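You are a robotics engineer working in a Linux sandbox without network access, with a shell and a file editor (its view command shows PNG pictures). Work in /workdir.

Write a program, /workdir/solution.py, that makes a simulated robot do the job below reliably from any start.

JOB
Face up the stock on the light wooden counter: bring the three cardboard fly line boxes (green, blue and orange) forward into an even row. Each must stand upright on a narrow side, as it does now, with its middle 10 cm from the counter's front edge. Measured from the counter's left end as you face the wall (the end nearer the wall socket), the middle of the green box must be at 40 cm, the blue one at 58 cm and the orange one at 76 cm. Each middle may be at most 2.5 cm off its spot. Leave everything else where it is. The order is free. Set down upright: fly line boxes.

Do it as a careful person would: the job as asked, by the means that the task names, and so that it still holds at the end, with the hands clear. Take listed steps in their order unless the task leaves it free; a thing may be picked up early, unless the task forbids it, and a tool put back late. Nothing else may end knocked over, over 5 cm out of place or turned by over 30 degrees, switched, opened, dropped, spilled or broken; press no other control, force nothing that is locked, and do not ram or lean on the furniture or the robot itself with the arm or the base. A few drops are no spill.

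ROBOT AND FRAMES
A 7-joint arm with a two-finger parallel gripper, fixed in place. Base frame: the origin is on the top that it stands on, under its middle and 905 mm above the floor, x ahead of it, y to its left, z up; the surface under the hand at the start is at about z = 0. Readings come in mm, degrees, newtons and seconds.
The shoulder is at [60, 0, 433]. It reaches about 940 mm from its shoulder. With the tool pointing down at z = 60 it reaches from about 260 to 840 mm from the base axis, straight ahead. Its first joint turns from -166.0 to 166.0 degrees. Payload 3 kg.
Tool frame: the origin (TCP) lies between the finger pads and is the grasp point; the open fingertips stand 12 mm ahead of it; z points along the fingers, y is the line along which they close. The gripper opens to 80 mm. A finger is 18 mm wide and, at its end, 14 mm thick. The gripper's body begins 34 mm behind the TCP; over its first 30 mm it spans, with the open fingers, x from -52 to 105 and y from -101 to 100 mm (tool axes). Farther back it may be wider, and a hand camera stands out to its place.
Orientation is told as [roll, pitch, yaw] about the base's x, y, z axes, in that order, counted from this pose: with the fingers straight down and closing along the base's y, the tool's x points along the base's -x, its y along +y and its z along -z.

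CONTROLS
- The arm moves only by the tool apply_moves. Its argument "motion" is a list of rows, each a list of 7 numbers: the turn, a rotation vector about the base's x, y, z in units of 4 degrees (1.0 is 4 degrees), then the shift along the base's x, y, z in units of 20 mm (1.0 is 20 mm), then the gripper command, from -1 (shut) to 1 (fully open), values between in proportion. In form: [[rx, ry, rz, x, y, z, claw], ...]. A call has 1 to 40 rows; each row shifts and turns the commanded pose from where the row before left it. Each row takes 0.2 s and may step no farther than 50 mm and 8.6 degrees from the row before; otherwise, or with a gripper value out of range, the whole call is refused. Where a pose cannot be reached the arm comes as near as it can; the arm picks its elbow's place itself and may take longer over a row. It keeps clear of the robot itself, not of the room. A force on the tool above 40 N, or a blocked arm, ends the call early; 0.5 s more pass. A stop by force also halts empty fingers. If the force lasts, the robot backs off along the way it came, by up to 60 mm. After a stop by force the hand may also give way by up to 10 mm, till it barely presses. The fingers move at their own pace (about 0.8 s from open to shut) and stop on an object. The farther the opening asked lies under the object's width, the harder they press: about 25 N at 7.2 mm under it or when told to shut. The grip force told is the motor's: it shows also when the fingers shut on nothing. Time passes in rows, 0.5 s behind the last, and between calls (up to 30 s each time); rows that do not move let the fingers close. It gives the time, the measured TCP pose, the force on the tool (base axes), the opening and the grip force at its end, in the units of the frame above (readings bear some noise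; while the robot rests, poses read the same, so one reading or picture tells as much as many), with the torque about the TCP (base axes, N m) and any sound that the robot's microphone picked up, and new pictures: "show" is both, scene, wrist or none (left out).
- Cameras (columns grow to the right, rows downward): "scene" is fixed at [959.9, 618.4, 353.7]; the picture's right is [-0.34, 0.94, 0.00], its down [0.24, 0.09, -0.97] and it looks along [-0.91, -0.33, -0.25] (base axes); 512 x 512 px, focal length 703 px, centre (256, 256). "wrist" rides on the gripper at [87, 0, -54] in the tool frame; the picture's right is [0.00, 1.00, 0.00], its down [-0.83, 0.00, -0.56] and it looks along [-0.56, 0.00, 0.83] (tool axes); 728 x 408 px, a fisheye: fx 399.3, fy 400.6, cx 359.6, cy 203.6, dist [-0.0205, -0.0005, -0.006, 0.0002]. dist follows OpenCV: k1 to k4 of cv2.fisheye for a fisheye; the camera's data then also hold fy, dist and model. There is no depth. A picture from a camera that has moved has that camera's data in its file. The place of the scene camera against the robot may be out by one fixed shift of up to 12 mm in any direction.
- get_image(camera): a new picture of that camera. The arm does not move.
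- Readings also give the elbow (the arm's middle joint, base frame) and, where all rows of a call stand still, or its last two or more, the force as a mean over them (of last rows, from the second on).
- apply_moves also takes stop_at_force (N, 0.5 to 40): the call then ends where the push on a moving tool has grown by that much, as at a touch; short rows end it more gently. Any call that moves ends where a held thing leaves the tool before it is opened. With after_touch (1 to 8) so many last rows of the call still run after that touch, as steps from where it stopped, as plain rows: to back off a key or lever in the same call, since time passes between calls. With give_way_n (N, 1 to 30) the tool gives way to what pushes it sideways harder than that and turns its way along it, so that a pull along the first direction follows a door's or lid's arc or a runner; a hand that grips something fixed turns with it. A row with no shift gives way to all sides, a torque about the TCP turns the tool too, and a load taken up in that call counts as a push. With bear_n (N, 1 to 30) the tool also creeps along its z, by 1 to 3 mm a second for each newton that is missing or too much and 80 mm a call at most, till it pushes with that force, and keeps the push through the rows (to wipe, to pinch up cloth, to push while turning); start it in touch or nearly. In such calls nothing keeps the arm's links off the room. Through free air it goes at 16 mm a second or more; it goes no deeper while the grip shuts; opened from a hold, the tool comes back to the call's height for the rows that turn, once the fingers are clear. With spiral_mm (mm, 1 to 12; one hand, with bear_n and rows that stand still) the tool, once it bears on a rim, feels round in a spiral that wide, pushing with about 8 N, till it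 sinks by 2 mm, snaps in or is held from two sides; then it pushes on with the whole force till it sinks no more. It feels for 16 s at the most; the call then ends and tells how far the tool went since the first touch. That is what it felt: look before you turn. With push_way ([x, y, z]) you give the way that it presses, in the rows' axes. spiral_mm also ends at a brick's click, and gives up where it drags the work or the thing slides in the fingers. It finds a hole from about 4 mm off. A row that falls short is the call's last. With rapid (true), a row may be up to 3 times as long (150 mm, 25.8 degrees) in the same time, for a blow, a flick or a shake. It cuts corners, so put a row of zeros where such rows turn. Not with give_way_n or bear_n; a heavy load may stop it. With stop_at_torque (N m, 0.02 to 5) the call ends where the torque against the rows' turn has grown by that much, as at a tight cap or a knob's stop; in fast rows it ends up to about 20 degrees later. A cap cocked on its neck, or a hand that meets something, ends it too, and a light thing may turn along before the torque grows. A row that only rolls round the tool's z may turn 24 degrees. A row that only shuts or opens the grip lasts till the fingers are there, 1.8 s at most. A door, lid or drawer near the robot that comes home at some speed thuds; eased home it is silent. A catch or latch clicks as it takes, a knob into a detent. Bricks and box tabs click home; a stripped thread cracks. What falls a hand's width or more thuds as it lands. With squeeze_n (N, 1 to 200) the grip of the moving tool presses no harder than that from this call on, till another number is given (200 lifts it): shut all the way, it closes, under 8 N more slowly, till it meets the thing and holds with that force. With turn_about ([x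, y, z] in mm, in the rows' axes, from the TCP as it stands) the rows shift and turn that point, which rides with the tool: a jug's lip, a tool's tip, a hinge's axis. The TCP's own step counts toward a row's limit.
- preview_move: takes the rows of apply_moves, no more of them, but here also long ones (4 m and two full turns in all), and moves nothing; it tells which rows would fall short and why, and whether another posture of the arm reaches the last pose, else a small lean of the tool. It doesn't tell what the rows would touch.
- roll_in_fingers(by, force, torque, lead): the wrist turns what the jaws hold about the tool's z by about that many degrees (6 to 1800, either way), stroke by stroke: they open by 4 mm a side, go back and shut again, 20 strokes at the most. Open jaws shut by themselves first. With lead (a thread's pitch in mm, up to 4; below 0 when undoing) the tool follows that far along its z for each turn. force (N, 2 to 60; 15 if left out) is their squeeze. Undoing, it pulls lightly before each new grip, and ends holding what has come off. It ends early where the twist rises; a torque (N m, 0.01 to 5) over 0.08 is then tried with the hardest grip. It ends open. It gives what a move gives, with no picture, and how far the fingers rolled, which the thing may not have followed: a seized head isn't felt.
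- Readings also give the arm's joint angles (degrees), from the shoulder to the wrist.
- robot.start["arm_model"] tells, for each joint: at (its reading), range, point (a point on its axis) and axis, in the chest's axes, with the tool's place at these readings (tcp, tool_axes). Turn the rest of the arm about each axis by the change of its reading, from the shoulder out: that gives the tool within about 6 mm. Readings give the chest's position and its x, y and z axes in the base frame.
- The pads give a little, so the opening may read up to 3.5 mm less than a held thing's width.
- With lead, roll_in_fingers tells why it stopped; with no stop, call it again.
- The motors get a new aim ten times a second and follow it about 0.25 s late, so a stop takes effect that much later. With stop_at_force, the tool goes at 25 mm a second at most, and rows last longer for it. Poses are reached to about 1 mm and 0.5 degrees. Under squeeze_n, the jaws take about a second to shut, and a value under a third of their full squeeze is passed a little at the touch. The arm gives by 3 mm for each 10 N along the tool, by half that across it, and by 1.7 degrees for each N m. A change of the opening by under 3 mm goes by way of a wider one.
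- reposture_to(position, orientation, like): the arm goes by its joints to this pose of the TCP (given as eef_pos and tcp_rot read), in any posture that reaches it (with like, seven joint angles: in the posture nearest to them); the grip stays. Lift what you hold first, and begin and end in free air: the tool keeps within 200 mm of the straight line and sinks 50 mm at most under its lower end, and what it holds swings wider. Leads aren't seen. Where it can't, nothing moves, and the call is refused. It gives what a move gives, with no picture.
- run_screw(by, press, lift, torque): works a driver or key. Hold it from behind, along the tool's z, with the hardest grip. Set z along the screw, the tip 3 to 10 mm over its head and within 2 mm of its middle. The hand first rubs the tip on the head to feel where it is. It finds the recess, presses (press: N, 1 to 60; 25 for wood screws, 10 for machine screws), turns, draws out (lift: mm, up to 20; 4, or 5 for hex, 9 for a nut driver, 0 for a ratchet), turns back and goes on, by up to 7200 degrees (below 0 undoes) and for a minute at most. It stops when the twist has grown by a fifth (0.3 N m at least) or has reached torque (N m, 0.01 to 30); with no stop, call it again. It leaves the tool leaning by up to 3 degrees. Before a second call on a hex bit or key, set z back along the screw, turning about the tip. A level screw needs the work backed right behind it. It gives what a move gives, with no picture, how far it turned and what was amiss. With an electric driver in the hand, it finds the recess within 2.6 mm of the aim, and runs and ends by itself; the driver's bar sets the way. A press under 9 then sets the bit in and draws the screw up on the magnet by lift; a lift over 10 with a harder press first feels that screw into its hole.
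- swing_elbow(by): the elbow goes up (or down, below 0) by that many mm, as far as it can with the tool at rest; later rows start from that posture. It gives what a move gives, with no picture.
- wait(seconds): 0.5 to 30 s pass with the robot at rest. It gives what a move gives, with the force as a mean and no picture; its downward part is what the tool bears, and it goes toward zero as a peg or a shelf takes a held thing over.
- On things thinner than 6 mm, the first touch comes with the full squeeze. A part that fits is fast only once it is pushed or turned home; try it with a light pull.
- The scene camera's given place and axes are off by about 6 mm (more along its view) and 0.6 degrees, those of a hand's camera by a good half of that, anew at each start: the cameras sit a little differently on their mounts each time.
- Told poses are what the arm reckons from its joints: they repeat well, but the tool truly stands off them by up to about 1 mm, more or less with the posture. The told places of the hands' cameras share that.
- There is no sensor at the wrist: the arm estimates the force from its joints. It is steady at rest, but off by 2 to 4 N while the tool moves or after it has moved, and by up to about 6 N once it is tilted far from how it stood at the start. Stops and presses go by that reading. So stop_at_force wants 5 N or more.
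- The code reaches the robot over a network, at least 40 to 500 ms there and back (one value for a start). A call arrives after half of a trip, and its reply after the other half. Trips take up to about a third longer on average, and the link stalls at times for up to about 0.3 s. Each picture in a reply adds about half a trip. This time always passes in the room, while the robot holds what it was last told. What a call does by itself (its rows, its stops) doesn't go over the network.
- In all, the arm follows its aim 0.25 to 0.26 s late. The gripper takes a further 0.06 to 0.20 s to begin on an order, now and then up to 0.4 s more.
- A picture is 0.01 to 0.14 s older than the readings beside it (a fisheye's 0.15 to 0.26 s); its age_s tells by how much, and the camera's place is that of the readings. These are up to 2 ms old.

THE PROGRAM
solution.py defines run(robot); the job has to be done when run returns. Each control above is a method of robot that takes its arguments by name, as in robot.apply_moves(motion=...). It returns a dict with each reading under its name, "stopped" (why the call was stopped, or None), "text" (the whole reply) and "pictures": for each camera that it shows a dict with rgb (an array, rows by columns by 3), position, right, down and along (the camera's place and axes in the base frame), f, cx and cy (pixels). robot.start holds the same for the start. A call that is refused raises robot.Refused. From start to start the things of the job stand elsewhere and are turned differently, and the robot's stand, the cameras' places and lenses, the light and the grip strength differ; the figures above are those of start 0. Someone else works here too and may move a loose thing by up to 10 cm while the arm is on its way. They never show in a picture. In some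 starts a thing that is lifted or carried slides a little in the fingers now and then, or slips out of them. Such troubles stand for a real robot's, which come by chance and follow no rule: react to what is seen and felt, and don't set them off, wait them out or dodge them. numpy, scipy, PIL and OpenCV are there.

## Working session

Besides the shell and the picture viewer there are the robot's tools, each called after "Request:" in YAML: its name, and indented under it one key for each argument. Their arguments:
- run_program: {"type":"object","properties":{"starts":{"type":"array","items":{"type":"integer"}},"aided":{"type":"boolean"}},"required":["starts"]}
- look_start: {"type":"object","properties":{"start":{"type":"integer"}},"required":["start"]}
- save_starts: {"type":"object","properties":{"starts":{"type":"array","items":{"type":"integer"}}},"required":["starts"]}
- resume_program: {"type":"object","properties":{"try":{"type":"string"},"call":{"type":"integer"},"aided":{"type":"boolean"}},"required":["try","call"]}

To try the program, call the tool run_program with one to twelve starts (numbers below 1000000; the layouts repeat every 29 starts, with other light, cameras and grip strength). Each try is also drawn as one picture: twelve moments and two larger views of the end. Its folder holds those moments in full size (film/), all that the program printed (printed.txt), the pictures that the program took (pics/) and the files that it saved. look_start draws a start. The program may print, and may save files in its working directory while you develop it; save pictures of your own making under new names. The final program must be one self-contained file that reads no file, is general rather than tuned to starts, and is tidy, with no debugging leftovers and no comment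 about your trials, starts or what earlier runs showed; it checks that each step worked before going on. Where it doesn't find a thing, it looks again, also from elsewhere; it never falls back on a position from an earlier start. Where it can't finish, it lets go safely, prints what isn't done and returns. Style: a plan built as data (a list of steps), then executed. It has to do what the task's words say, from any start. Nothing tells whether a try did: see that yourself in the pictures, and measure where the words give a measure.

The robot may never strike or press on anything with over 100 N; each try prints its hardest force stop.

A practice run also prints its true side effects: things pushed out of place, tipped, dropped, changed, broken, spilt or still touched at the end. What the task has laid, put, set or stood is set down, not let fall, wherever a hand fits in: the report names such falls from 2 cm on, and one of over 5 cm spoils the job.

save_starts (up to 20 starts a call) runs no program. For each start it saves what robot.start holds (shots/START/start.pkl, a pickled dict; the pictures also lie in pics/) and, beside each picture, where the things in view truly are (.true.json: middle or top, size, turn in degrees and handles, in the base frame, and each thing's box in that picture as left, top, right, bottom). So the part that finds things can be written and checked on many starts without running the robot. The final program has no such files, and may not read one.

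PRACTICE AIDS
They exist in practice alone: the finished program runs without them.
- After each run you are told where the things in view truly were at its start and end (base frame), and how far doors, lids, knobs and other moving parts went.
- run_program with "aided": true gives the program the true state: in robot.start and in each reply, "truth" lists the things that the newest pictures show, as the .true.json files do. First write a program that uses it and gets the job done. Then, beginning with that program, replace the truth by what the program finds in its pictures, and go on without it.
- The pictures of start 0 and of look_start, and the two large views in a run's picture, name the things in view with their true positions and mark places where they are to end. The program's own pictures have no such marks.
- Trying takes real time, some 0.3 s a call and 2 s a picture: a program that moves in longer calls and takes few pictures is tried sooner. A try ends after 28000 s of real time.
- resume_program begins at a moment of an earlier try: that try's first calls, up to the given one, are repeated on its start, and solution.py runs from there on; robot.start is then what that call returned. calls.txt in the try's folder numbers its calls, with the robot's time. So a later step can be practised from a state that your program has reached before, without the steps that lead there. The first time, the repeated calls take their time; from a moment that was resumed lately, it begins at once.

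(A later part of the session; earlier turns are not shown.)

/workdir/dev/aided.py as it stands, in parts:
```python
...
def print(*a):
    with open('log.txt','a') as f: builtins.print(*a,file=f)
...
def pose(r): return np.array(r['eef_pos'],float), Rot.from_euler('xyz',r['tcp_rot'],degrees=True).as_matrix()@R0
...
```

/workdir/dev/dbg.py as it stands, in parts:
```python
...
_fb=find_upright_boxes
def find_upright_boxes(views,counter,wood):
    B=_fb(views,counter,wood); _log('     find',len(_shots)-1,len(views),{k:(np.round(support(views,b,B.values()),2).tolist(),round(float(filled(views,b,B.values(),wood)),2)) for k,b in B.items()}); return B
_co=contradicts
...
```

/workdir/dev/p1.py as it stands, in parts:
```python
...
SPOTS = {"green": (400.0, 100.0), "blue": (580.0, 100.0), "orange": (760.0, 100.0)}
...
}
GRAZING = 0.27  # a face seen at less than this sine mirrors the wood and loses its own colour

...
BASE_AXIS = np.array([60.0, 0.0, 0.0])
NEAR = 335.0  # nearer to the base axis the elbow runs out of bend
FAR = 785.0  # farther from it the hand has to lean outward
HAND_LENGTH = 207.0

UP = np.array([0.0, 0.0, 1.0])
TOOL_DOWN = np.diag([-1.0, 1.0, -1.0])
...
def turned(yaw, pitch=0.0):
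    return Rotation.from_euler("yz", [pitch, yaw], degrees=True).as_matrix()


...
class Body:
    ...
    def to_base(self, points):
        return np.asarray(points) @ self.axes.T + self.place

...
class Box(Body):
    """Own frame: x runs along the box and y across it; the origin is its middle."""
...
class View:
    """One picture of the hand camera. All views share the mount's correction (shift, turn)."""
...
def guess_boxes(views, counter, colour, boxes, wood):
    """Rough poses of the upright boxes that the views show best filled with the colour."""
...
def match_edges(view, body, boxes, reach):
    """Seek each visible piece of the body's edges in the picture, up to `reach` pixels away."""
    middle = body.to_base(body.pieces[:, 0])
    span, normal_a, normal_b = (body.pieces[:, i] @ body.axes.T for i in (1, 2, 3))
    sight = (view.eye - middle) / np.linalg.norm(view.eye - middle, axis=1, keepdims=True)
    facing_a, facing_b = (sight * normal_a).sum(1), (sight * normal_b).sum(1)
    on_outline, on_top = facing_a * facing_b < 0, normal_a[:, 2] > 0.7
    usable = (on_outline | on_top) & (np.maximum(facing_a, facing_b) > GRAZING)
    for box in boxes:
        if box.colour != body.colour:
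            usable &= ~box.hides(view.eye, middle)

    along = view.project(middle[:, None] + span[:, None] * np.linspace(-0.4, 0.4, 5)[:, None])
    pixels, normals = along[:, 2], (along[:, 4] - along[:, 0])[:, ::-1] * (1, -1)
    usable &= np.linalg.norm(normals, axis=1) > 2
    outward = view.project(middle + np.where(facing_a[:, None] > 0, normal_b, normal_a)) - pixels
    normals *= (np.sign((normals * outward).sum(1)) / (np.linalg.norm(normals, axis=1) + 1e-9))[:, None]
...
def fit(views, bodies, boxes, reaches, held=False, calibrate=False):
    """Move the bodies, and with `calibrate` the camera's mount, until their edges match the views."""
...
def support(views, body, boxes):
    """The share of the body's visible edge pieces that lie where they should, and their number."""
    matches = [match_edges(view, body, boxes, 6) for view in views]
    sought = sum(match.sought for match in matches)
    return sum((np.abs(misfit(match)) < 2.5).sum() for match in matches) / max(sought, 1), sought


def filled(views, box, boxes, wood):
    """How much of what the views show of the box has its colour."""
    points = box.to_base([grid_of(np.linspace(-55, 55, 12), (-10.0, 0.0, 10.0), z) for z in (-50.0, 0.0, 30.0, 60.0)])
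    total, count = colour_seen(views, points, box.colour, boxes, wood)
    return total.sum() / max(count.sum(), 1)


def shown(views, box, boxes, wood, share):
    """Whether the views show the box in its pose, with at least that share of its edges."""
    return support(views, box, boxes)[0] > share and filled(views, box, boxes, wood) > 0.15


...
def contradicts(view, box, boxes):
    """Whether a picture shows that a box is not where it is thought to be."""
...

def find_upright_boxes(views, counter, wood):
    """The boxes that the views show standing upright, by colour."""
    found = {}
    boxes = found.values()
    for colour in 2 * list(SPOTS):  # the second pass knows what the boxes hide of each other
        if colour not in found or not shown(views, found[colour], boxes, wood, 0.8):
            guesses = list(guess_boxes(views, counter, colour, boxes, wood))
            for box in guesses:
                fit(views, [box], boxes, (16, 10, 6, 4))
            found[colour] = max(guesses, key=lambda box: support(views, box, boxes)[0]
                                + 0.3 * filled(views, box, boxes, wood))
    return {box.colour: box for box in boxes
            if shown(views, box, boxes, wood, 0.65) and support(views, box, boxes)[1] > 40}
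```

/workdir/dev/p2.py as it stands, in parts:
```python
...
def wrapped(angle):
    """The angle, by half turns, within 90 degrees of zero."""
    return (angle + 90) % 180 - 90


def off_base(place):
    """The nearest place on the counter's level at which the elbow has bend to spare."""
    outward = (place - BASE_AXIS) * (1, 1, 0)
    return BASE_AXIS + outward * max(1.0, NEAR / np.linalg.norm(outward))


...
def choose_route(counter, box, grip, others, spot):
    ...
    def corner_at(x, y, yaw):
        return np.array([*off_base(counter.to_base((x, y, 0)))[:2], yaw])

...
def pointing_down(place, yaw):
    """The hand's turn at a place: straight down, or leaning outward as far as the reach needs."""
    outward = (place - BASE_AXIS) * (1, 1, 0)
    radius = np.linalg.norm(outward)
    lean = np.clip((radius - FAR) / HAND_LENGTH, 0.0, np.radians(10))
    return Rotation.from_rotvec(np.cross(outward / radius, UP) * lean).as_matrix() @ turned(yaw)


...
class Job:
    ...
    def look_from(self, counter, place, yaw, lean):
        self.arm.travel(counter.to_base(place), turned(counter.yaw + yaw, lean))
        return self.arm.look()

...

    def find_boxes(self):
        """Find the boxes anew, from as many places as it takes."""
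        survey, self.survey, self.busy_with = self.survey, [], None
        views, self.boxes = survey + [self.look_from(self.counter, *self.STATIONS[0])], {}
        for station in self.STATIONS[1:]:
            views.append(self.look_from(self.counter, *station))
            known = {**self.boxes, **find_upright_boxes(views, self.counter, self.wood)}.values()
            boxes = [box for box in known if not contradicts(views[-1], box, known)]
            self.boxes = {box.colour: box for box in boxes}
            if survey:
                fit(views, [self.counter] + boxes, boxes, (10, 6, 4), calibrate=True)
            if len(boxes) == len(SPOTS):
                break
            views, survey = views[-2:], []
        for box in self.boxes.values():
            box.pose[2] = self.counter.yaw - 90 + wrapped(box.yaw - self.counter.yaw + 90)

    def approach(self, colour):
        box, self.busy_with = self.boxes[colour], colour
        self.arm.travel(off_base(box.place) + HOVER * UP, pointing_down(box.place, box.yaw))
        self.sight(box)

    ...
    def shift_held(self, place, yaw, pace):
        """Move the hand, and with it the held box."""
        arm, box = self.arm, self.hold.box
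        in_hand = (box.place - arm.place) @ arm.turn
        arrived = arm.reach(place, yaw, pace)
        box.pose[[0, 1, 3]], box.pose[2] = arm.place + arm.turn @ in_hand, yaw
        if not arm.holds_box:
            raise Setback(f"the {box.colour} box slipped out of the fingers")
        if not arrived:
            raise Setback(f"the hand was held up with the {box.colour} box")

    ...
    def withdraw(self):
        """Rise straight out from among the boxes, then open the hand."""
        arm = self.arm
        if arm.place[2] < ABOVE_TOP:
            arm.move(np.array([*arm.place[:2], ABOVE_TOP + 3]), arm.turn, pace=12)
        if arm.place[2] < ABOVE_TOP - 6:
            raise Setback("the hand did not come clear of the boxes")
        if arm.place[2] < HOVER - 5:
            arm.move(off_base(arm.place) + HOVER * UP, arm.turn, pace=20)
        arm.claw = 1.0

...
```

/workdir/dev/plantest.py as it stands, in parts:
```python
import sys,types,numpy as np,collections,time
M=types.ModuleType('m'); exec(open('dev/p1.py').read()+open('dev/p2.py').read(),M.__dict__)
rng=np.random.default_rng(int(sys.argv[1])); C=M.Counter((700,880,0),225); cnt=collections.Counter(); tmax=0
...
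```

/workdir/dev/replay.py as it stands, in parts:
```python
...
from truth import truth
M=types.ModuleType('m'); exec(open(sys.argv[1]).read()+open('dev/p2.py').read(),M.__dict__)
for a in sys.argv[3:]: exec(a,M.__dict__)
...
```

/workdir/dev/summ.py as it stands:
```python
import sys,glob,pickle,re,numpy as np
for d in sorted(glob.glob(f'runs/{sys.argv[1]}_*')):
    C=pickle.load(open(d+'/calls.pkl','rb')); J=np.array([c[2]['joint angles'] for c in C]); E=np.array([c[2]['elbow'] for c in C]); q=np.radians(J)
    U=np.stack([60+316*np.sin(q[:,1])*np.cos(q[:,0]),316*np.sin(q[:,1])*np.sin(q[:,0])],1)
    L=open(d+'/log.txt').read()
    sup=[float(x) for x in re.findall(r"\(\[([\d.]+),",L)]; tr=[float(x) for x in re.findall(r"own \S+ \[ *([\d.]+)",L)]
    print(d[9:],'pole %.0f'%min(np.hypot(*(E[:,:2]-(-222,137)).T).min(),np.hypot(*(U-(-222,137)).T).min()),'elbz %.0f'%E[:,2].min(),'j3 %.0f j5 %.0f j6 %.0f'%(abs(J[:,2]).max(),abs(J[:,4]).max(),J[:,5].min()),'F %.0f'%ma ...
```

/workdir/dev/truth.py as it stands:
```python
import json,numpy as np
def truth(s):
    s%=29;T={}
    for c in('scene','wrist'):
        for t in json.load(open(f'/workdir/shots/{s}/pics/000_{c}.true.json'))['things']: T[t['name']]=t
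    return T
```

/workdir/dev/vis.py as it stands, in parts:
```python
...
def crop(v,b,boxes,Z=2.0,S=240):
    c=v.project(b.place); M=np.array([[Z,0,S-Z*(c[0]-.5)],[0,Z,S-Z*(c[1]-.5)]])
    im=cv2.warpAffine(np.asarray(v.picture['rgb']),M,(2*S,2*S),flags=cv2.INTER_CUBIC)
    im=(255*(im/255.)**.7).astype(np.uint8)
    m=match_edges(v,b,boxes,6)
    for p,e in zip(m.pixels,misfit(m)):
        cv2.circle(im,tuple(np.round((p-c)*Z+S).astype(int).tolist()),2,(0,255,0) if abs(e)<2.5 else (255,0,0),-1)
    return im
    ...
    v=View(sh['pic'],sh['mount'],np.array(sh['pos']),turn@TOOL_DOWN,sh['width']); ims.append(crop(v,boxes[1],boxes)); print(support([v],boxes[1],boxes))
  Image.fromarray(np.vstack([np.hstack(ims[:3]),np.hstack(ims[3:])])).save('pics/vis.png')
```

Request:
run_program:
  starts: [1001,1024,1007,1036,1010,1012,1044,1023,1069,1073,1020]

```text
start 1001: the program ran to its end; ended at 164 s after 88 calls; force stops 0; side effects: none; picture: runs/019_start1001/film.png
truly, at the start (base frame, mm): WF 5 fly line box middle [356.0, 295.0, 63.0], turned 135.0 degrees; rigging counter top [361.0, 205.0, 0.0], turned 135.0 degrees; WF 6 fly line box middle [559.0, 383.0, 63.0], turned 135.0 degrees; WF 7 fly line box middle [606.0, 583.0, 63.0], turned 135.0 degrees
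truly, at the end (base frame, mm): WF 5 fly line box middle [234.0, 344.0, 63.0], turned 135.0 degrees; rigging counter top [361.0, 205.0, 0.0], turned 135.0 degrees; WF 6 fly line box middle [361.0, 470.0, 63.0], turned 135.0 degrees; WF 7 fly line box middle [489.0, 597.0, 63.0], turned 135.0 degrees; streamer fly middle [370.0, 152.0, 5.0], turned -119.0 degrees; streamer fly middle [381.0, 113.0, 5.0], turned -131.0 degrees; notched rod rest middle [613.0, 189.0, 58.0], turned 135.0 degrees; felt dauber middle [613.0, 387.0, 27.0], turned 135.0 degrees
truly, parts that move: first chuck thumbscrew turns from 0 (shut) to 3600 (open) degrees: 0 at the start, 0 to 0 on the way, 0 at the end; third chuck thumbscrew turns from 0 (shut) to 3600 (open) degrees: -0 at the start, -0 to -0 on the way, -0 at the end; third thumbscrew shank slides from 0 (shut) to 10 (open) mm: -0 at the start, -0 to -0 on the way, -0 at the end; turner chuck turns from 0 (shut) to 360 (open) degrees: 0 at the start, 0 to 0 on the way, 0 at the end; rod turner switch slides from 0 (shut) to 16 (open) mm: -0 at the start, -0 to -0 on the way, -0 at the end; second chuck thumbscrew turns from 0 (shut) to 3600 (open) degrees: -0 at the start, -0 to -0 on the way, -0 at the end
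Setback: the green box slid in the fingers.
Done: the green box stands 1 mm from its spot.
Done: the blue box stands 1 mm from its spot.
Done: the orange box stands 0 mm from its spot.

start 1024: the program ran to its end; ended at 143 s after 87 calls; force stops 0; side effects: none; picture: runs/019_start1024/film.png
truly, at the start (base frame, mm): WF 5 fly line box middle [379.0, 273.0, 63.0], turned 135.0 degrees; rigging counter top [361.0, 205.0, 0.0], turned 135.0 degrees; WF 6 fly line box middle [513.0, 407.0, 63.0], turned 135.0 degrees; WF 7 fly line box middle [603.0, 583.0, 63.0], turned 135.0 degrees; tippet spool middle [539.0, 27.0, 6.0], turned -121.0 degrees; tippet spool middle [589.0, 83.0, 6.0], turned -104.0 degrees; tippet spool middle [489.0, -29.0, 6.0], turned -138.0 degrees; notched rod rest middle [615.0, 191.0, 58.0], turned 135.0 degrees; streamer fly middle [405.0, 36.0, 5.0], turned -155.0 degrees; streamer fly middle [394.0, 75.0, 5.0], turned -143.0 degrees; tippet spool middle [438.0, -85.0, 6.0], turned -155.0 degrees; streamer fly middle [383.0, 115.0, 5.0], turned -131.0 degrees; streamer fly middle [372.0, 154.0, 5.0], turned -119.0 degrees; ferrule wax tin middle [651.0, 297.0, 8.0], turned -135.0 degrees; rod turner plug middle [861.0, 242.0, 175.0], turned -135.0 degrees; felt dauber middle [615.0, 389.0, 27.0], turned 135.0 degrees
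truly, at the end (base frame, mm): WF 5 fly line box middle [235.0, 345.0, 63.0], turned 135.0 degrees; rigging counter top [361.0, 205.0, 0.0], turned 135.0 degrees; WF 6 fly line box middle [362.0, 471.0, 63.0], turned 135.0 degrees; WF 7 fly line box middle [489.0, 599.0, 63.0], turned 135.0 degrees; streamer fly middle [372.0, 154.0, 5.0], turned -119.0 degrees; streamer fly middle [383.0, 115.0, 5.0], turned -131.0 degrees; notched rod rest middle [615.0, 191.0, 58.0], turned 135.0 degrees; felt dauber middle [615.0, 389.0, 27.0], turned 135.0 degrees
truly, parts that move: first chuck thumbscrew turns from 0 (shut) to 3600 (open) degrees: 0 at the start, 0 to 0 on the way, 0 at the end; third chuck thumbscrew turns from 0 (shut) to 3600 (open) degrees: -0 at the start, -0 to -0 on the way, -0 at the end; third thumbscrew shank slides from 0 (shut) to 10 (open) mm: -0 at the start, -0 to -0 on the way, -0 at the end; turner chuck turns from 0 (shut) to 360 (open) degrees: 0 at the start, 0 to 0 on the way, 0 at the end; rod turner switch slides from 0 (shut) to 16 (open) mm: -0 at the start, -0 to -0 on the way, -0 at the end; second chuck thumbscrew turns from 0 (shut) to 3600 (open) degrees: -0 at the start, -0 to -0 on the way, -0 at the end
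Setback: the green box slid in the fingers.
Done: the green box stands 1 mm from its spot.
Done: the blue box stands 1 mm from its spot.
Done: the orange box stands 1 mm from its spot.

start 1007: the program ran to its end; ended at 104 s after 71 calls; force stops 0; side effects: none; picture: runs/019_start1007/film.png
truly, at the start (base frame, mm): WF 5 fly line box middle [292.0, 139.0, 63.0], turned 135.0 degrees; rigging counter top [361.0, 134.0, 0.0], turned 135.0 degrees; WF 6 fly line box middle [433.0, 230.0, 63.0], turned 135.0 degrees; WF 7 fly line box middle [551.0, 504.0, 63.0], turned 135.0 degrees
truly, at the end (base frame, mm): WF 5 fly line box middle [232.0, 274.0, 63.0], turned 135.0 degrees; rigging counter top [361.0, 134.0, 0.0], turned 135.0 degrees; WF 6 fly line box middle [361.0, 400.0, 63.0], turned 135.0 degrees; WF 7 fly line box middle [487.0, 530.0, 63.0], turned 135.0 degrees; streamer fly middle [360.0, 71.0, 5.0], turned -119.0 degrees; notched rod rest middle [603.0, 108.0, 58.0], turned 135.0 degrees; felt dauber middle [603.0, 306.0, 27.0], turned 135.0 degrees; streamer fly middle [371.0, 32.0, 5.0], turned -131.0 degrees
truly, parts that move: first chuck thumbscrew turns from 0 (shut) to 3600 (open) degrees: 0 at the start, 0 to 0 on the way, 0 at the end; turner chuck turns from 0 (shut) to 360 (open) degrees: 0 at the start, 0 to 0 on the way, 0 at the end; third chuck thumbscrew turns from 0 (shut) to 3600 (open) degrees: -0 at the start, -0 to -0 on the way, -0 at the end; third thumbscrew shank slides from 0 (shut) to 10 (open) mm: -0 at the start, -0 to -0 on the way, -0 at the end; rod turner switch slides from 0 (shut) to 16 (open) mm: -0 at the start, -0 to -0 on the way, -0 at the end; second chuck thumbscrew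 turns from 0 (shut) to 3600 (open) degrees: -0 at the start, -0 to -0 on the way, -0 at the end
Done: the green box stands 1 mm from its spot.
Done: the blue box stands 2 mm from its spot.
Done: the orange box stands 2 mm from its spot.

start 1036: the program ran to its end; ended at 116 s after 71 calls; force stops 0; side effects: none; picture: runs/019_start1036/film.png
truly, at the start (base frame, mm): WF 5 fly line box middle [292.0, 139.0, 63.0], turned 135.0 degrees; rigging counter top [361.0, 134.0, 0.0], turned 135.0 degrees; WF 6 fly line box middle [433.0, 230.0, 63.0], turned 135.0 degrees; WF 7 fly line box middle [551.0, 504.0, 63.0], turned 135.0 degrees; felt dauber middle [603.0, 306.0, 27.0], turned 135.0 degrees; ferrule wax tin middle [639.0, 214.0, 8.0], turned -135.0 degrees; notched rod rest middle [603.0, 108.0, 58.0], turned 135.0 degrees; streamer fly middle [360.0, 71.0, 5.0], turned -119.0 degrees; streamer fly middle [371.0, 32.0, 5.0], turned -131.0 degrees; tippet spool middle [577.0, 0.0, 6.0], turned -104.0 degrees; rod turner plug middle [861.0, 171.0, 175.0], turned -135.0 degrees; streamer fly middle [382.0, -7.0, 5.0], turned -143.0 degrees; tippet spool middle [527.0, -56.0, 6.0], turned -121.0 degrees; streamer fly middle [393.0, -47.0, 5.0], turned -155.0 degrees; first chuck thumbscrew middle [886.0, 391.0, 136.0], turned to 0.0 degrees (shut 0.0, open 3600.0)
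truly, at the end (base frame, mm): WF 5 fly line box middle [234.0, 275.0, 63.0], turned 135.0 degrees; rigging counter top [361.0, 134.0, 0.0], turned 135.0 degrees; WF 6 fly line box middle [361.0, 403.0, 63.0], turned 135.0 degrees; WF 7 fly line box middle [488.0, 529.0, 63.0], turned 135.0 degrees; streamer fly middle [360.0, 71.0, 5.0], turned -119.0 degrees; notched rod rest middle [603.0, 108.0, 58.0], turned 135.0 degrees; felt dauber middle [603.0, 306.0, 27.0], turned 135.0 degrees; streamer fly middle [371.0, 32.0, 5.0], turned -131.0 degrees
truly, parts that move: first chuck thumbscrew turns from 0 (shut) to 3600 (open) degrees: 0 at the start, 0 to 0 on the way, 0 at the end; third chuck thumbscrew turns from 0 (shut) to 3600 (open) degrees: -0 at the start, -0 to -0 on the way, -0 at the end; third thumbscrew shank slides from 0 (shut) to 10 (open) mm: -0 at the start, -0 to -0 on the way, -0 at the end; turner chuck turns from 0 (shut) to 360 (open) degrees: 0 at the start, 0 to 0 on the way, 0 at the end; rod turner switch slides from 0 (shut) to 16 (open) mm: -0 at the start, -0 to -0 on the way, -0 at the end; second chuck thumbscrew turns from 0 (shut) to 3600 (open) degrees: -0 at the start, -0 to -0 on the way, -0 at the end; spray bottle trigger turns from 0 (shut) to 20 (open) degrees: -0 at the start, -0 to -0 on the way, -0 at the end
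Done: the green box stands 1 mm from its spot.
Done: the blue box stands 2 mm from its spot.
Done: the orange box stands 1 mm from its spot.

start 1010: the program ran to its end; ended at 109 s after 65 calls; force stops 0; side effects: none; picture: runs/019_start1010/film.png
truly, at the start (base frame, mm): WF 5 fly line box middle [341.0, -107.0, 63.0], turned 90.0 degrees; WF 6 fly line box middle [544.0, -118.0, 63.0], turned 90.0 degrees; WF 7 fly line box middle [660.0, 27.0, 63.0], turned 90.0 degrees
truly, at the end (base frame, mm): WF 5 fly line box middle [356.0, 29.0, 63.0], turned 90.0 degrees; rigging counter top [350.0, -160.0, 0.0], turned 90.0 degrees; WF 6 fly line box middle [538.0, 29.0, 63.0], turned 90.0 degrees; WF 7 fly line box middle [717.0, 29.0, 63.0], turned 90.0 degrees; streamer fly middle [332.0, -204.0, 5.0], turned -164.0 degrees; streamer fly middle [312.0, -240.0, 5.0], turned -176.0 degrees; notched rod rest middle [530.0, -350.0, 58.0], turned 90.0 degrees; streamer fly middle [292.0, -275.0, 5.0], turned 172.0 degrees
truly, parts that move: first chuck thumbscrew turns from 0 (shut) to 3600 (open) degrees: 0 at the start, 0 to 0 on the way, 0 at the end; turner chuck turns from 0 (shut) to 360 (open) degrees: 0 at the start, 0 to 0 on the way, 0 at the end; third chuck thumbscrew turns from 0 (shut) to 3600 (open) degrees: -0 at the start, -0 to -0 on the way, -0 at the end; third thumbscrew shank slides from 0 (shut) to 10 (open) mm: -0 at the start, -0 to -0 on the way, -0 at the end
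Done: the green box stands 1 mm from its spot.
Done: the blue box stands 0 mm from its spot.
Done: the orange box stands 2 mm from its spot.

start 1012: the program ran to its end; ended at 144 s after 96 calls; force stops 0; side effects: none; picture: runs/019_start1012/film.png
truly, at the start (base frame, mm): WF 5 fly line box middle [464.0, -32.0, 63.0], turned 90.0 degrees; rigging counter top [450.0, -110.0, 0.0], turned 90.0 degrees; WF 6 fly line box middle [712.0, -111.0, 63.0], turned 90.0 degrees; WF 7 fly line box middle [783.0, -31.0, 63.0], turned 90.0 degrees; streamer fly middle [456.0, -154.0, 5.0], turned -164.0 degrees; streamer fly middle [436.0, -190.0, 5.0], turned -176.0 degrees; streamer fly middle [416.0, -225.0, 5.0], turned 172.0 degrees; streamer fly middle [396.0, -261.0, 5.0], turned 160.0 degrees; tippet spool middle [484.0, -362.0, 6.0], turned -166.0 degrees; notched rod rest middle [654.0, -300.0, 58.0], turned 90.0 degrees; tippet spool middle [409.0, -366.0, 6.0], turned 177.0 degrees; tippet spool middle [559.0, -358.0, 6.0], turned -149.0 degrees; tippet spool middle [334.0, -370.0, 6.0], turned 160.0 degrees; ferrule wax tin middle [754.0, -250.0, 8.0], turned -180.0 degrees; spray bottle trigger middle [58.0, -318.0, 225.0], turned to -0.0 degrees (shut 0.0, open 20.0); felt dauber middle [794.0, -160.0, 27.0], turned 90.0 degrees
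truly, at the end (base frame, mm): WF 5 fly line box middle [460.0, 78.0, 63.0], turned 90.0 degrees; rigging counter top [450.0, -110.0, 0.0], turned 90.0 degrees; WF 6 fly line box middle [640.0, 77.0, 63.0], turned 90.0 degrees; WF 7 fly line box middle [821.0, 78.0, 63.0], turned 90.0 degrees; streamer fly middle [456.0, -154.0, 5.0], turned -164.0 degrees; streamer fly middle [436.0, -190.0, 5.0], turned -176.0 degrees; streamer fly middle [416.0, -225.0, 5.0], turned 172.0 degrees; notched rod rest middle [654.0, -300.0, 58.0], turned 90.0 degrees
truly, parts that move: spray bottle trigger turns from 0 (shut) to 20 (open) degrees: -0 at the start, -0 to -0 on the way, -0 at the end; first chuck thumbscrew turns from 0 (shut) to 3600 (open) degrees: 0 at the start, 0 to 0 on the way, 0 at the end; third chuck thumbscrew turns from 0 (shut) to 3600 (open) degrees: -0 at the start, -0 to -0 on the way, -0 at the end; third thumbscrew shank slides from 0 (shut) to 10 (open) mm: -0 at the start, -0 to -0 on the way, -0 at the end; turner chuck turns from 0 (shut) to 360 (open) degrees: 0 at the start, 0 to 0 on the way, 0 at the end; second chuck thumbscrew turns from 0 (shut) to 3600 (open) degrees: -0 at the start, -0 to -0 on the way, -0 at the end; rod turner switch slides from 0 (shut) to 16 (open) mm: -0 at the start, -0 to -0 on the way, -0 at the end
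Setback: the blue box is not where it was expected.
Done: the green box stands 2 mm from its spot.
Done: the blue box stands 2 mm from its spot.
Done: the orange box stands 2 mm from its spot.

start 1044: the program ran to its end; ended at 215 s after 150 calls; force stops 0; side effects: none; picture: runs/019_start1044/film.png
truly, at the start (base frame, mm): WF 5 fly line box middle [256.0, 198.0, 63.0], turned 135.0 degrees; rigging counter top [325.0, 170.0, 0.0], turned 135.0 degrees; WF 6 fly line box middle [428.0, 346.0, 63.0], turned 135.0 degrees; WF 7 fly line box middle [518.0, 467.0, 63.0], turned 135.0 degrees; notched rod rest middle [618.0, 194.0, 58.0], turned 135.0 degrees; ferrule wax tin middle [653.0, 300.0, 8.0], turned -135.0 degrees; streamer fly middle [375.0, 157.0, 5.0], turned -119.0 degrees; felt dauber middle [618.0, 392.0, 27.0], turned 135.0 degrees; streamer fly middle [386.0, 117.0, 5.0], turned -131.0 degrees; tippet spool middle [592.0, 86.0, 6.0], turned -104.0 degrees; streamer fly middle [397.0, 78.0, 5.0], turned -143.0 degrees; tippet spool middle [542.0, 30.0, 6.0], turned -121.0 degrees; rod turner plug middle [826.0, 206.0, 175.0], turned -135.0 degrees; streamer fly middle [408.0, 39.0, 5.0], turned -155.0 degrees; tippet spool middle [491.0, -26.0, 6.0], turned -138.0 degrees; first chuck thumbscrew middle [851.0, 427.0, 136.0], turned to 0.0 degrees (shut 0.0, open 3600.0)
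truly, at the end (base frame, mm): WF 5 fly line box middle [197.0, 310.0, 63.0], turned 135.0 degrees; rigging counter top [325.0, 170.0, 0.0], turned 135.0 degrees; WF 6 fly line box middle [326.0, 437.0, 63.0], turned 135.0 degrees; WF 7 fly line box middle [453.0, 565.0, 63.0], turned 135.0 degrees; streamer fly middle [375.0, 157.0, 5.0], turned -119.0 degrees; streamer fly middle [386.0, 117.0, 5.0], turned -131.0 degrees; streamer fly middle [397.0, 78.0, 5.0], turned -143.0 degrees
truly, parts that move: first chuck thumbscrew turns from 0 (shut) to 3600 (open) degrees: 0 at the start, 0 to 0 on the way, 0 at the end; third chuck thumbscrew turns from 0 (shut) to 3600 (open) degrees: -0 at the start, -0 to -0 on the way, -0 at the end; turner chuck turns from 0 (shut) to 360 (open) degrees: 0 at the start, 0 to 0 on the way, 0 at the end; third thumbscrew shank slides from 0 (shut) to 10 (open) mm: -0 at the start, -0 to -0 on the way, -0 at the end; second chuck thumbscrew turns from 0 (shut) to 3600 (open) degrees: -0 at the start, -0 to -0 on the way, -0 at the end; rod turner switch slides from 0 (shut) to 16 (open) mm: -0 at the start, -0 to -0 on the way, -0 at the end
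Setback: the green box slid in the fingers.
Setback: the blue box stands off its spot.
Setback: the green box slid in the fingers.
Done: the green box stands 2 mm from its spot.
Done: the blue box stands 1 mm from its spot.
Done: the orange box stands 2 mm from its spot.

start 1023: the program ran to its end; ended at 335 s after 221 calls; force stops 0; side effects: none; picture: runs/019_start1023/film.png
truly, at the start (base frame, mm): WF 5 fly line box middle [371.0, 236.0, 63.0], turned 135.0 degrees; rigging counter top [396.0, 170.0, 0.0], turned 135.0 degrees; WF 6 fly line box middle [527.0, 388.0, 63.0], turned 135.0 degrees; WF 7 fly line box middle [627.0, 545.0, 63.0], turned 135.0 degrees; streamer fly middle [453.0, 164.0, 5.0], turned -119.0 degrees; streamer fly middle [464.0, 125.0, 5.0], turned -131.0 degrees; streamer fly middle [475.0, 85.0, 5.0], turned -143.0 degrees; streamer fly middle [485.0, 46.0, 5.0], turned -155.0 degrees; notched rod rest middle [696.0, 201.0, 58.0], turned 135.0 degrees; tippet spool middle [619.0, 37.0, 6.0], turned -121.0 degrees; tippet spool middle [670.0, 93.0, 6.0], turned -104.0 degrees; tippet spool middle [569.0, -19.0, 6.0], turned -138.0 degrees; tippet spool middle [519.0, -75.0, 6.0], turned -155.0 degrees; ferrule wax tin middle [731.0, 307.0, 8.0], turned -135.0 degrees; felt dauber middle [696.0, 399.0, 27.0], turned 135.0 degrees; rod turner plug middle [897.0, 206.0, 175.0], turned -135.0 degrees
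truly, at the end (base frame, mm): WF 5 fly line box middle [269.0, 311.0, 63.0], turned 135.0 degrees; rigging counter top [396.0, 170.0, 0.0], turned 135.0 degrees; WF 6 fly line box middle [397.0, 437.0, 63.0], turned 135.0 degrees; WF 7 fly line box middle [634.0, 608.0, 63.0], turned 135.0 degrees; streamer fly middle [453.0, 164.0, 5.0], turned -119.0 degrees; streamer fly middle [464.0, 125.0, 5.0], turned -131.0 degrees; streamer fly middle [475.0, 85.0, 5.0], turned -143.0 degrees
truly, parts that move: first chuck thumbscrew turns from 0 (shut) to 3600 (open) degrees: 0 at the start, 0 to 0 on the way, 0 at the end; third chuck thumbscrew turns from 0 (shut) to 3600 (open) degrees: -0 at the start, -0 to -0 on the way, -0 at the end; turner chuck turns from 0 (shut) to 360 (open) degrees: 0 at the start, 0 to 0 on the way, 0 at the end; third thumbscrew shank slides from 0 (shut) to 10 (open) mm: -0 at the start, -0 to -0 on the way, -0 at the end; rod turner switch slides from 0 (shut) to 16 (open) mm: -0 at the start, -0 to -0 on the way, -0 at the end; second chuck thumbscrew turns from 0 (shut) to 3600 (open) degrees: -0 at the start, -0 to -0 on the way, -0 at the end
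Setback: the green box is not where it was expected.
Setback: the orange box slid in the fingers.
Setback: the fingers did not get down beside the green box.
Setback: the fingers did not get down beside the green box.
Setback: the hand did not get over the green box.
Setback: the hand did not get over the green box.
Setback: the hand did not get over the green box.
Setback: the hand did not get over the green box.
Setback: the hand did not get over the green box.
Setback: the hand did not get over the green box.
Setback: the hand did not get over the green box.
Setback: the hand did not get over the green box.
Not done: the green box stands 120 mm from its spot.
Done: the blue box stands 1 mm from its spot.
Done: the orange box stands 2 mm from its spot.

start 1069: the program ran to its end; ended at 177 s after 107 calls; force stops 0; side effects: none; picture: runs/019_start1069/film.png
truly, at the start (base frame, mm): WF 5 fly line box middle [351.0, 223.0, 63.0], turned 135.0 degrees; rigging counter top [396.0, 170.0, 0.0], turned 135.0 degrees; WF 6 fly line box middle [562.0, 383.0, 63.0], turned 135.0 degrees; WF 7 fly line box middle [598.0, 500.0, 63.0], turned 135.0 degrees; streamer fly middle [429.0, 140.0, 5.0], turned -119.0 degrees; notched rod rest middle [672.0, 177.0, 58.0], turned 135.0 degrees; streamer fly middle [440.0, 101.0, 5.0], turned -131.0 degrees; streamer fly middle [451.0, 62.0, 5.0], turned -143.0 degrees; tippet spool middle [646.0, 69.0, 6.0], turned -104.0 degrees; ferrule wax tin middle [708.0, 284.0, 8.0], turned -135.0 degrees; felt dauber middle [672.0, 375.0, 27.0], turned 135.0 degrees; streamer fly middle [462.0, 23.0, 5.0], turned -155.0 degrees; tippet spool middle [596.0, 13.0, 6.0], turned -121.0 degrees; tippet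 spool middle [546.0, -42.0, 6.0], turned -138.0 degrees; rod turner plug middle [897.0, 206.0, 175.0], turned -135.0 degrees; tippet spool middle [496.0, -98.0, 6.0], turned -155.0 degrees
truly, at the end (base frame, mm): WF 5 fly line box middle [269.0, 311.0, 63.0], turned 135.0 degrees; rigging counter top [396.0, 170.0, 0.0], turned 135.0 degrees; WF 6 fly line box middle [397.0, 438.0, 63.0], turned 135.0 degrees; WF 7 fly line box middle [525.0, 564.0, 63.0], turned 135.0 degrees; streamer fly middle [429.0, 140.0, 5.0], turned -119.0 degrees; streamer fly middle [440.0, 101.0, 5.0], turned -131.0 degrees; streamer fly middle [451.0, 62.0, 5.0], turned -143.0 degrees; notched rod rest middle [672.0, 177.0, 58.0], turned 135.0 degrees
truly, parts that move: first chuck thumbscrew turns from 0 (shut) to 3600 (open) degrees: 0 at the start, 0 to 0 on the way, 0 at the end; third chuck thumbscrew turns from 0 (shut) to 3600 (open) degrees: -0 at the start, -0 to -0 on the way, -0 at the end; turner chuck turns from 0 (shut) to 360 (open) degrees: 0 at the start, 0 to 0 on the way, 0 at the end; third thumbscrew shank slides from 0 (shut) to 10 (open) mm: -0 at the start, -0 to -0 on the way, -0 at the end; second chuck thumbscrew turns from 0 (shut) to 3600 (open) degrees: -0 at the start, -0 to -0 on the way, -0 at the end; rod turner switch slides from 0 (shut) to 16 (open) mm: -0 at the start, -0 to -0 on the way, -0 at the end
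Done: the green box stands 1 mm from its spot.
Done: the blue box stands 1 mm from its spot.
Done: the orange box stands 2 mm from its spot.

start 1073: the program ran to its end; ended at 167 s after 111 calls; force stops 0; side effects: none; picture: runs/019_start1073/film.png
truly, at the start (base frame, mm): WF 5 fly line box middle [256.0, 198.0, 63.0], turned 135.0 degrees; rigging counter top [325.0, 170.0, 0.0], turned 135.0 degrees; WF 6 fly line box middle [428.0, 346.0, 63.0], turned 135.0 degrees; WF 7 fly line box middle [518.0, 467.0, 63.0], turned 135.0 degrees; streamer fly middle [375.0, 157.0, 5.0], turned -119.0 degrees
truly, at the end (base frame, mm): WF 5 fly line box middle [199.0, 310.0, 63.0], turned 135.0 degrees; rigging counter top [325.0, 170.0, 0.0], turned 135.0 degrees; WF 6 fly line box middle [325.0, 439.0, 63.0], turned 135.0 degrees; WF 7 fly line box middle [453.0, 565.0, 63.0], turned 135.0 degrees; streamer fly middle [375.0, 157.0, 5.0], turned -119.0 degrees; streamer fly middle [386.0, 117.0, 5.0], turned -131.0 degrees; streamer fly middle [397.0, 78.0, 5.0], turned -143.0 degrees
truly, parts that move: first chuck thumbscrew turns from 0 (shut) to 3600 (open) degrees: 0 at the start, 0 to 0 on the way, 0 at the end; third chuck thumbscrew turns from 0 (shut) to 3600 (open) degrees: -0 at the start, -0 to -0 on the way, -0 at the end; turner chuck turns from 0 (shut) to 360 (open) degrees: 0 at the start, 0 to 0 on the way, 0 at the end; third thumbscrew shank slides from 0 (shut) to 10 (open) mm: -0 at the start, -0 to -0 on the way, -0 at the end; second chuck thumbscrew turns from 0 (shut) to 3600 (open) degrees: -0 at the start, -0 to -0 on the way, -0 at the end; rod turner switch slides from 0 (shut) to 16 (open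) mm: -0 at the start, -0 to -0 on the way, -0 at the end
Setback: the green box is not where it was expected.
Done: the green box stands 0 mm from its spot.
Done: the blue box stands 1 mm from its spot.
Done: the orange box stands 1 mm from its spot.

start 1020: the program ran to its end; ended at 170 s after 93 calls; force stops 0; side effects: none; picture: runs/019_start1020/film.png
truly, at the start (base frame, mm): WF 5 fly line box middle [416.0, 272.0, 63.0], turned 135.0 degrees; rigging counter top [396.0, 240.0, 0.0], turned 135.0 degrees; WF 6 fly line box middle [512.0, 369.0, 63.0], turned 135.0 degrees; WF 7 fly line box middle [604.0, 546.0, 63.0], turned 135.0 degrees; felt dauber middle [600.0, 374.0, 27.0], turned 135.0 degrees; streamer fly middle [357.0, 139.0, 5.0], turned -119.0 degrees; streamer fly middle [368.0, 100.0, 5.0], turned -131.0 degrees; ferrule wax tin middle [636.0, 282.0, 8.0], turned -135.0 degrees
truly, at the end (base frame, mm): WF 5 fly line box middle [268.0, 380.0, 63.0], turned 135.0 degrees; rigging counter top [396.0, 240.0, 0.0], turned 135.0 degrees; WF 6 fly line box middle [394.0, 509.0, 63.0], turned 135.0 degrees; WF 7 fly line box middle [523.0, 635.0, 63.0], turned 135.0 degrees; felt dauber middle [600.0, 374.0, 27.0], turned 135.0 degrees; notched rod rest middle [600.0, 176.0, 58.0], turned 135.0 degrees; ferrule wax tin middle [636.0, 282.0, 8.0], turned -135.0 degrees; streamer fly middle [357.0, 139.0, 5.0], turned -119.0 degrees
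truly, parts that move: spray bottle trigger turns from 0 (shut) to 20 (open) degrees: -0 at the start, -0 to -0 on the way, -0 at the end; first chuck thumbscrew turns from 0 (shut) to 3600 (open) degrees: 0 at the start, 0 to 0 on the way, 0 at the end; third chuck thumbscrew turns from 0 (shut) to 3600 (open) degrees: -0 at the start, -0 to -0 on the way, -0 at the end; turner chuck turns from 0 (shut) to 360 (open) degrees: 0 at the start, 0 to 0 on the way, 0 at the end; third thumbscrew shank slides from 0 (shut) to 10 (open) mm: -0 at the start, -0 to -0 on the way, -0 at the end; second thumbscrew shank slides from 0 (shut) to 10 (open) mm: -0 at the start, -0 to -0 on the way, -0 at the end; second chuck thumbscrew turns from 0 (shut) to 3600 (open) degrees: -0 at the start, -0 to -0 on the way, -0 at the end; rod turner switch slides from 0 (shut) to 16 (open) mm: -0 at the start, -0 to -0 on the way, -0 at the end
Setback: the blue box is no longer where it was.
Done: the green box stands 1 mm from its spot.
Done: the blue box stands 3 mm from its spot.
Done: the orange box stands 2 mm from its spot.
```

```bash
cd /workdir && python3 dev/summ.py 019 | cut -c1-230
```

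```text
start1001 pole 285 elbz 417 j3 47 j5 41 j6 6 F 4 find 0.87 track 1.0 nfind 3 3 []
start1007 pole 278 elbz 548 j3 55 j5 103 j6 1 F 3 find 0.73 track 0.86 nfind 2 2 ["?? swing_elbow None ['out of reach, approached as far as the arm can: row 1']", "?? swing_elbow None ['out of reach, approached as far as the arm c
start1010 pole 224 elbz 584 j3 42 j5 48 j6 -8 F 3 find 0.7 track 0.88 nfind 2 2 []
start1012 pole 247 elbz 480 j3 47 j5 36 j6 6 F 2 find 0.74 track 1.0 nfind 3 3 []
start1020 pole 306 elbz 444 j3 21 j5 27 j6 8 F 5 find 0.72 track 0.96 nfind 4 3 ['contradicts 10 blue (np.float64(0.07142857142857142), np.int64(28))']
start1023 pole 235 elbz 370 j3 17 j5 31 j6 2 F 3 find 0.87 track 0.08 nfind 13 13 ["?? apply_moves None ['out of reach, approached as far as the arm can: row 2 (row 2: the arm is stretched; shor", "?? apply_moves None ['out of rea
start1024 pole 206 elbz 423 j3 27 j5 36 j6 3 F 4 find 0.89 track 1.0 nfind 3 3 []
start1036 pole 183 elbz 548 j3 151 j5 102 j6 9 F 2 find 0.66 track 0.96 nfind 2 2 ["?? swing_elbow None ['out of reach, approached as far as the arm can: row 1']", "?? swing_elbow None ['out of reach, approached as far as the arm 
start1044 pole 245 elbz 551 j3 54 j5 45 j6 -12 F 4 find 0.92 track 0.84 nfind 5 5 ["?? swing_elbow None ['out of reach, approached as far as the arm can: row 1']", "?? swing_elbow None ['out of reach, approached as far as the arm 
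start1069 pole 241 elbz 519 j3 24 j5 31 j6 1 F 3 find 0.98 track 1.0 nfind 3 3 []
start1073 pole 197 elbz 549 j3 142 j5 128 j6 -34 F 6 find 0.71 track 0.9 nfind 3 3 ["?? apply_moves None ['out of reach, approached as far as the arm can: row 5 (row 5: joint 6, 7 at its end (1 i", "?? apply_moves None ['out of re
```

```bash
cd /workdir && grep -A7 -m1 "^approach \['green" runs/019_start1001/log.txt | cut -c1-140; grep -H '     find' runs/019_*/log.txt | grep '\[0\.\(6\|7[0-4,]\)' | cut -c10-170; grep '<<<\|>>>' runs/019_start1023/log.txt; grep -n 'green held\|!!' runs/019_start1044/log.txt | head; cat > /tmp/v.py <<'E'
import sys,re
sys.path.insert(0,'dev')
from vis import *
ims=[]
for s in (1036,1010,1012):
    L=open(f'runs/019_start{s}/log.txt').read().split('\n'); S=pickle.load(open(f'runs/019_start{s}/shots.pkl','rb'))
    c=[(v[0][0],i,int(l.split()[1]),k) for i,l in enumerate(L) if l.startswith('     find') for k,v in eval(l[l.index('{'):]).items()]
    _,i,n,k=min(c); l=next(l for l in L[i:] if l.startswith('    {')); B={k:Box(k,p,p[2]) for k,p in eval(l[:l.index('}')+1].strip()).items()}
    for sh in S[n-1:n+1]:
        turn=Rotation.from_euler('xyz',sh['rot'],degrees=True).as_matrix()
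        v=View(sh['pic'],S[-1]['mount'],np.array(sh['pos']),turn@TOOL_DOWN,sh['width']); ims.append(crop(v,B[k],B.values(),S=190)); print(s,k,support([v],B[k],B.values()))
Image.fromarray(np.vstack([np.hstack(ims[::2]),np.hstack(ims[1::2])])).save('pics/vis.png')
E
python3 /tmp/v.py
```

```text
approach ['green'] 26.4 [605.4, 582.8, 205.2] 80.0 [56, 63, -16, 55, 16, 60, -94]
     track 6 green own 0.3 [ 1. 26.] 1.0
     track 7 green held 2.0 [ 0.92 13.  ] 1.0
grasp ['green', [20.0, 0.0]] 39.9 [604.5, 583.2, 104.7] 35.0 [53, 76, -13, 46, 15, 56, -93]
lift [15.0] 42.7 [604.5, 583.9, 119.3] 34.5 [55, 74, -16, 47, 18, 57, -94]
carry [[538.5, 650.5, 135.1]] 45.0 [538.3, 649.8, 119.8] 34.5 [61, 74, -15, 48, 17, 53, -87]
     track 8 green held 8.0 [ 0.57 14.  ] 1.0
  !! Setback('the green box slid in the fingers') None
start1007/log.txt:     find 4 5 {'green': ([0.73, 215.0], 0.79), 'blue': ([0.8, 138.0], 0.73), 'orange': ([0.97, 94.0], 0.76)}
start1010/log.txt:     find 4 5 {'green': ([0.77, 191.0], 0.86), 'blue': ([0.7, 125.0], 0.8), 'orange': ([0.85, 84.0], 0.83)}
start1012/log.txt:     find 4 5 {'green': ([0.74, 145.0], 0.87), 'blue': ([0.76, 185.0], 0.95), 'orange': ([0.76, 100.0], 0.8)}
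start1020/log.txt:     find 4 5 {'green': ([0.72, 189.0], 0.81), 'orange': ([0.78, 139.0], 0.81)}
start1036/log.txt:     find 4 5 {'green': ([0.88, 216.0], 0.8), 'blue': ([0.66, 138.0], 0.74), 'orange': ([0.9, 94.0], 0.78)}
start1073/log.txt:     find 4 5 {'green': ([0.8, 193.0], 0.84), 'blue': ([0.71, 126.0], 0.79), 'orange': ([0.81, 86.0], 0.85)}
>>> meddle 21.0
<<< meddled 47.2 {'green': [291.0, 147.0], 'blue': [521.0, 227.0], 'orange': [740.0, 224.0]}
11:     track 7 green held 1.6 [ 0.92 12.  ] 1.0
15:     track 8 green held inf [ 0. 11.] 1.0
16:  !! Setback('the green box slid in the fingers') None
40:  !! Setback('the blue box stands off its spot') None
65:     track 28 green held 1.8 [ 1. 11.] 1.0
69:     track 29 green held inf [ 0.2 10. ] 1.0
70:  !! Setback('the green box slid in the fingers') None
93:     track 38 green held 1.4 [ 1. 12.] 1.0
1036 blue (np.float64(0.75), np.int64(56))
1036 blue (np.float64(1.0), np.int64(26))
1010 blue (np.float64(0.96875), np.int64(32))
1010 blue (np.float64(1.0), np.int64(26))
1012 green (np.float64(0.9615384615384616), np.int64(26))
1012 green (np.float64(0.95), np.int64(40))
```

View /workdir/pics/vis.png

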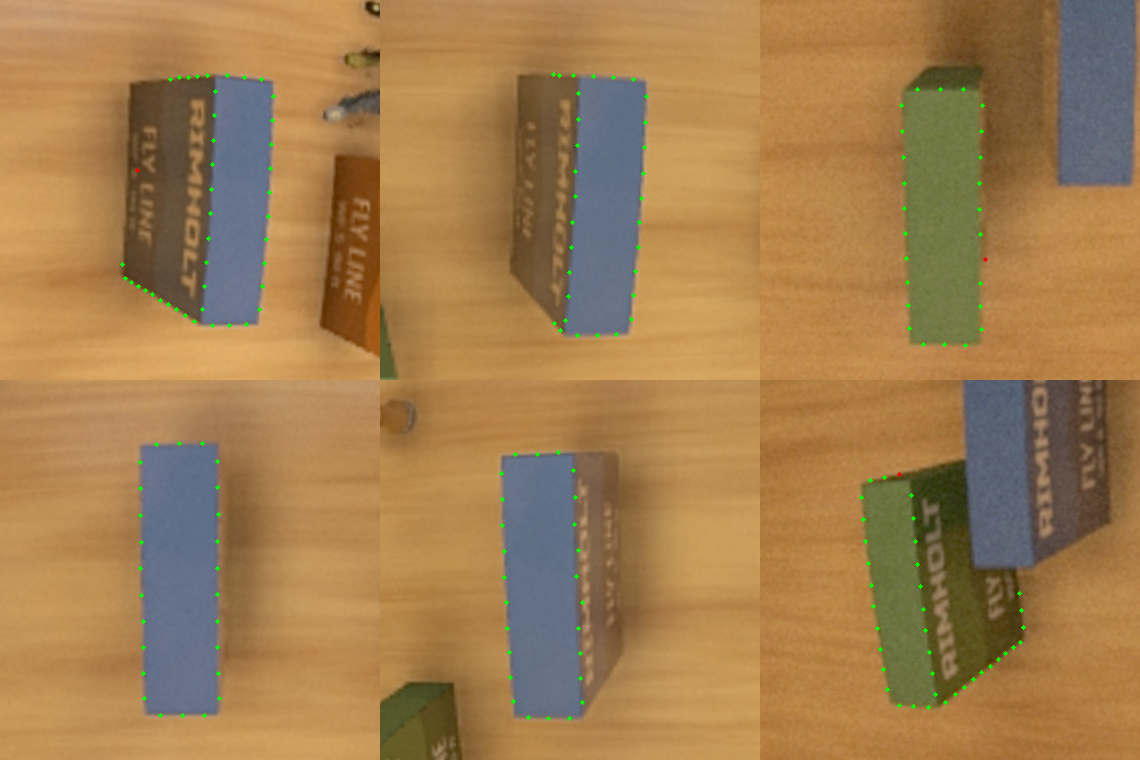

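```bash
cd /workdir && python3 - <<'E'
def sub(s,a,b):
    assert s.count(a)==1,(s.count(a),a)
    return s.replace(a,b)
s=open('dev/p1.py').read()
s=sub(s,'''HAND_LENGTH = 207.0
''','''REACH_PER_DEGREE, MOST_LEAN = 3.0, 24.0
''')
s=sub(s,'# a face seen at less than this sine mirrors the wood and loses its own colour','# a printed face, seen at less than this sine, mirrors the wood and loses its own colour')
s=sub(s,'''    usable = (on_outline | on_top) & (np.maximum(facing_a, facing_b) > GRAZING)
''','''    printed_a, printed_b = np.abs(body.pieces[:, 2:, 1]).T
    usable = (on_outline | on_top) & ((facing_a > GRAZING * printed_a) | (facing_b > GRAZING * printed_b))
''')
i=s.index('def find_upright_boxes(')
s=s[:i]+'''def likeliest_box(views, counter, colour, boxes, wood):
    guesses = list(guess_boxes(views, counter, colour, boxes, wood))
    for box in guesses:
        fit(views, [box], boxes, (16, 10, 6, 4))
    return max(guesses, key=lambda box: support(views, box, boxes)[0] + 0.3 * filled(views, box, boxes, wood))


def find_upright_boxes(views, counter, wood, calibrate):
    """The boxes that the views show standing upright, by colour.

    The second pass knows what the boxes hide of each other and, with `calibrate`, how the camera sits.
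    """
    found = {}
    boxes = found.values()
    for share in (0.5, 0.65):
        for colour in SPOTS:
            if colour not in found or not shown(views, found[colour], boxes, wood, 0.8):
                found[colour] = likeliest_box(views, counter, colour, boxes, wood)
        standing = [box for box in boxes if shown(views, box, boxes, wood, share) and support(views, box, boxes)[1] > 40]
        if calibrate:
            fit(views, [counter, *standing], standing, (10, 6, 4), calibrate=True)
    return {box.colour: box for box in standing}
'''
open('dev/p1.py','w').write(s)

s=open('dev/p2.py').read()
s=sub(s,'''    lean = np.clip((radius - FAR) / HAND_LENGTH, 0.0, np.radians(10))
    return Rotation.from_rotvec(np.cross(outward / radius, UP) * lean).as_matrix() @ turned(yaw)
''','''    lean = np.clip((radius - FAR) / REACH_PER_DEGREE, 0.0, MOST_LEAN)
    return Rotation.from_rotvec(np.cross(outward / radius, UP) * lean, degrees=True).as_matrix() @ turned(yaw)
''')
s=sub(s,'''def off_base(place):
    """The nearest place on the counter's level at which the elbow has bend to spare."""
    outward = (place - BASE_AXIS) * (1, 1, 0)
    return BASE_AXIS + outward * max(1.0, NEAR / np.linalg.norm(outward))
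''','''def within(place, nearest, farthest=np.inf):
    """The closest place on the counter's level whose distance from the base axis is in that range."""
    outward = (place - BASE_AXIS) * (1, 1, 0)
    radius = np.linalg.norm(outward)
    return BASE_AXIS + outward * np.clip(radius, nearest, farthest) / radius
''')
s=sub(s,'off_base(counter.to_base((x, y, 0)))','within(counter.to_base((x, y, 0)), NEAR, FAR)')
s=sub(s,'off_base(box.place)','within(box.place, NEAR)')
s=sub(s,'off_base(arm.place)','within(arm.place, NEAR)')
i=s.index('    def find_boxes('); j=s.index('    def approach(')
s=s[:i]+'''    def find_boxes(self):
        """Find the boxes anew, from as many places as it takes."""
        survey, self.survey, self.busy_with = self.survey, [], None
        views, self.boxes = survey + [self.look_from(self.counter, *self.STATIONS[0])], {}
        for station in self.STATIONS[1:]:
            views.append(self.look_from(self.counter, *station))
            known = {**self.boxes, **find_upright_boxes(views, self.counter, self.wood, bool(survey))}.values()
            self.boxes = {box.colour: box for box in known if not contradicts(views[-1], box, known)}
            if len(self.boxes) == len(SPOTS):
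                break
            views, survey = views[-2:], []
        for box in self.boxes.values():
            box.pose[2] = self.counter.yaw - 90 + wrapped(box.yaw - self.counter.yaw + 90)

'''+s[j:]
open('dev/p2.py','w').write(s)
s=open('dev/dbg.py').read()
s=s.replace('find_upright_boxes(views,counter,wood)','find_upright_boxes(views,counter,wood,cal)').replace('_fb(views,counter,wood)','_fb(views,counter,wood,cal)')
open('dev/dbg.py','w').write(s)
E
export OMP_NUM_THREADS=1 OPENBLAS_NUM_THREADS=1; python3 dev/replay.py dev/p1.py 'runs/00[89]_*' 2>&1 | tail -1; python3 dev/replay.py dev/p1.py 'runs/01[89]_*' 2>&1 | tail -1; cat dev/p1.py dev/p2.py dev/dbg.py > solution.py; grep -n ' 47\.[0-9] s' runs/019_start1023/calls.txt
```

```text
mean [5.   2.24 0.93 0.91 0.73 0.99] min [5.   0.73 0.73 0.73 0.34 0.92] max [5.   3.71 0.99 0.99 0.85 1.  ]
mean [5.   1.98 0.94 0.91 0.76 1.  ] min [5.   0.67 0.82 0.73 0.67 0.94] max [5.   4.81 0.99 0.99 0.83 1.  ]
30:30 47.2 s apply_moves
31:31 47.4 s get_image
```

```bash
cd /workdir && python3 - <<'E'
s=open('dev/p2.py').read()
s=s.replace("in_hand = (box.place - arm.place) @ arm.turn","in_hand = (box.place - arm.place) @ turned(arm.yaw)").replace("arm.place + arm.turn @ in_hand, yaw","arm.place + turned(arm.yaw) @ in_hand, yaw")
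open('dev/p2.py','w').write(s)
E
cat dev/p1.py dev/p2.py dev/dbg.py > solution.py
```

```text
(no output)
```

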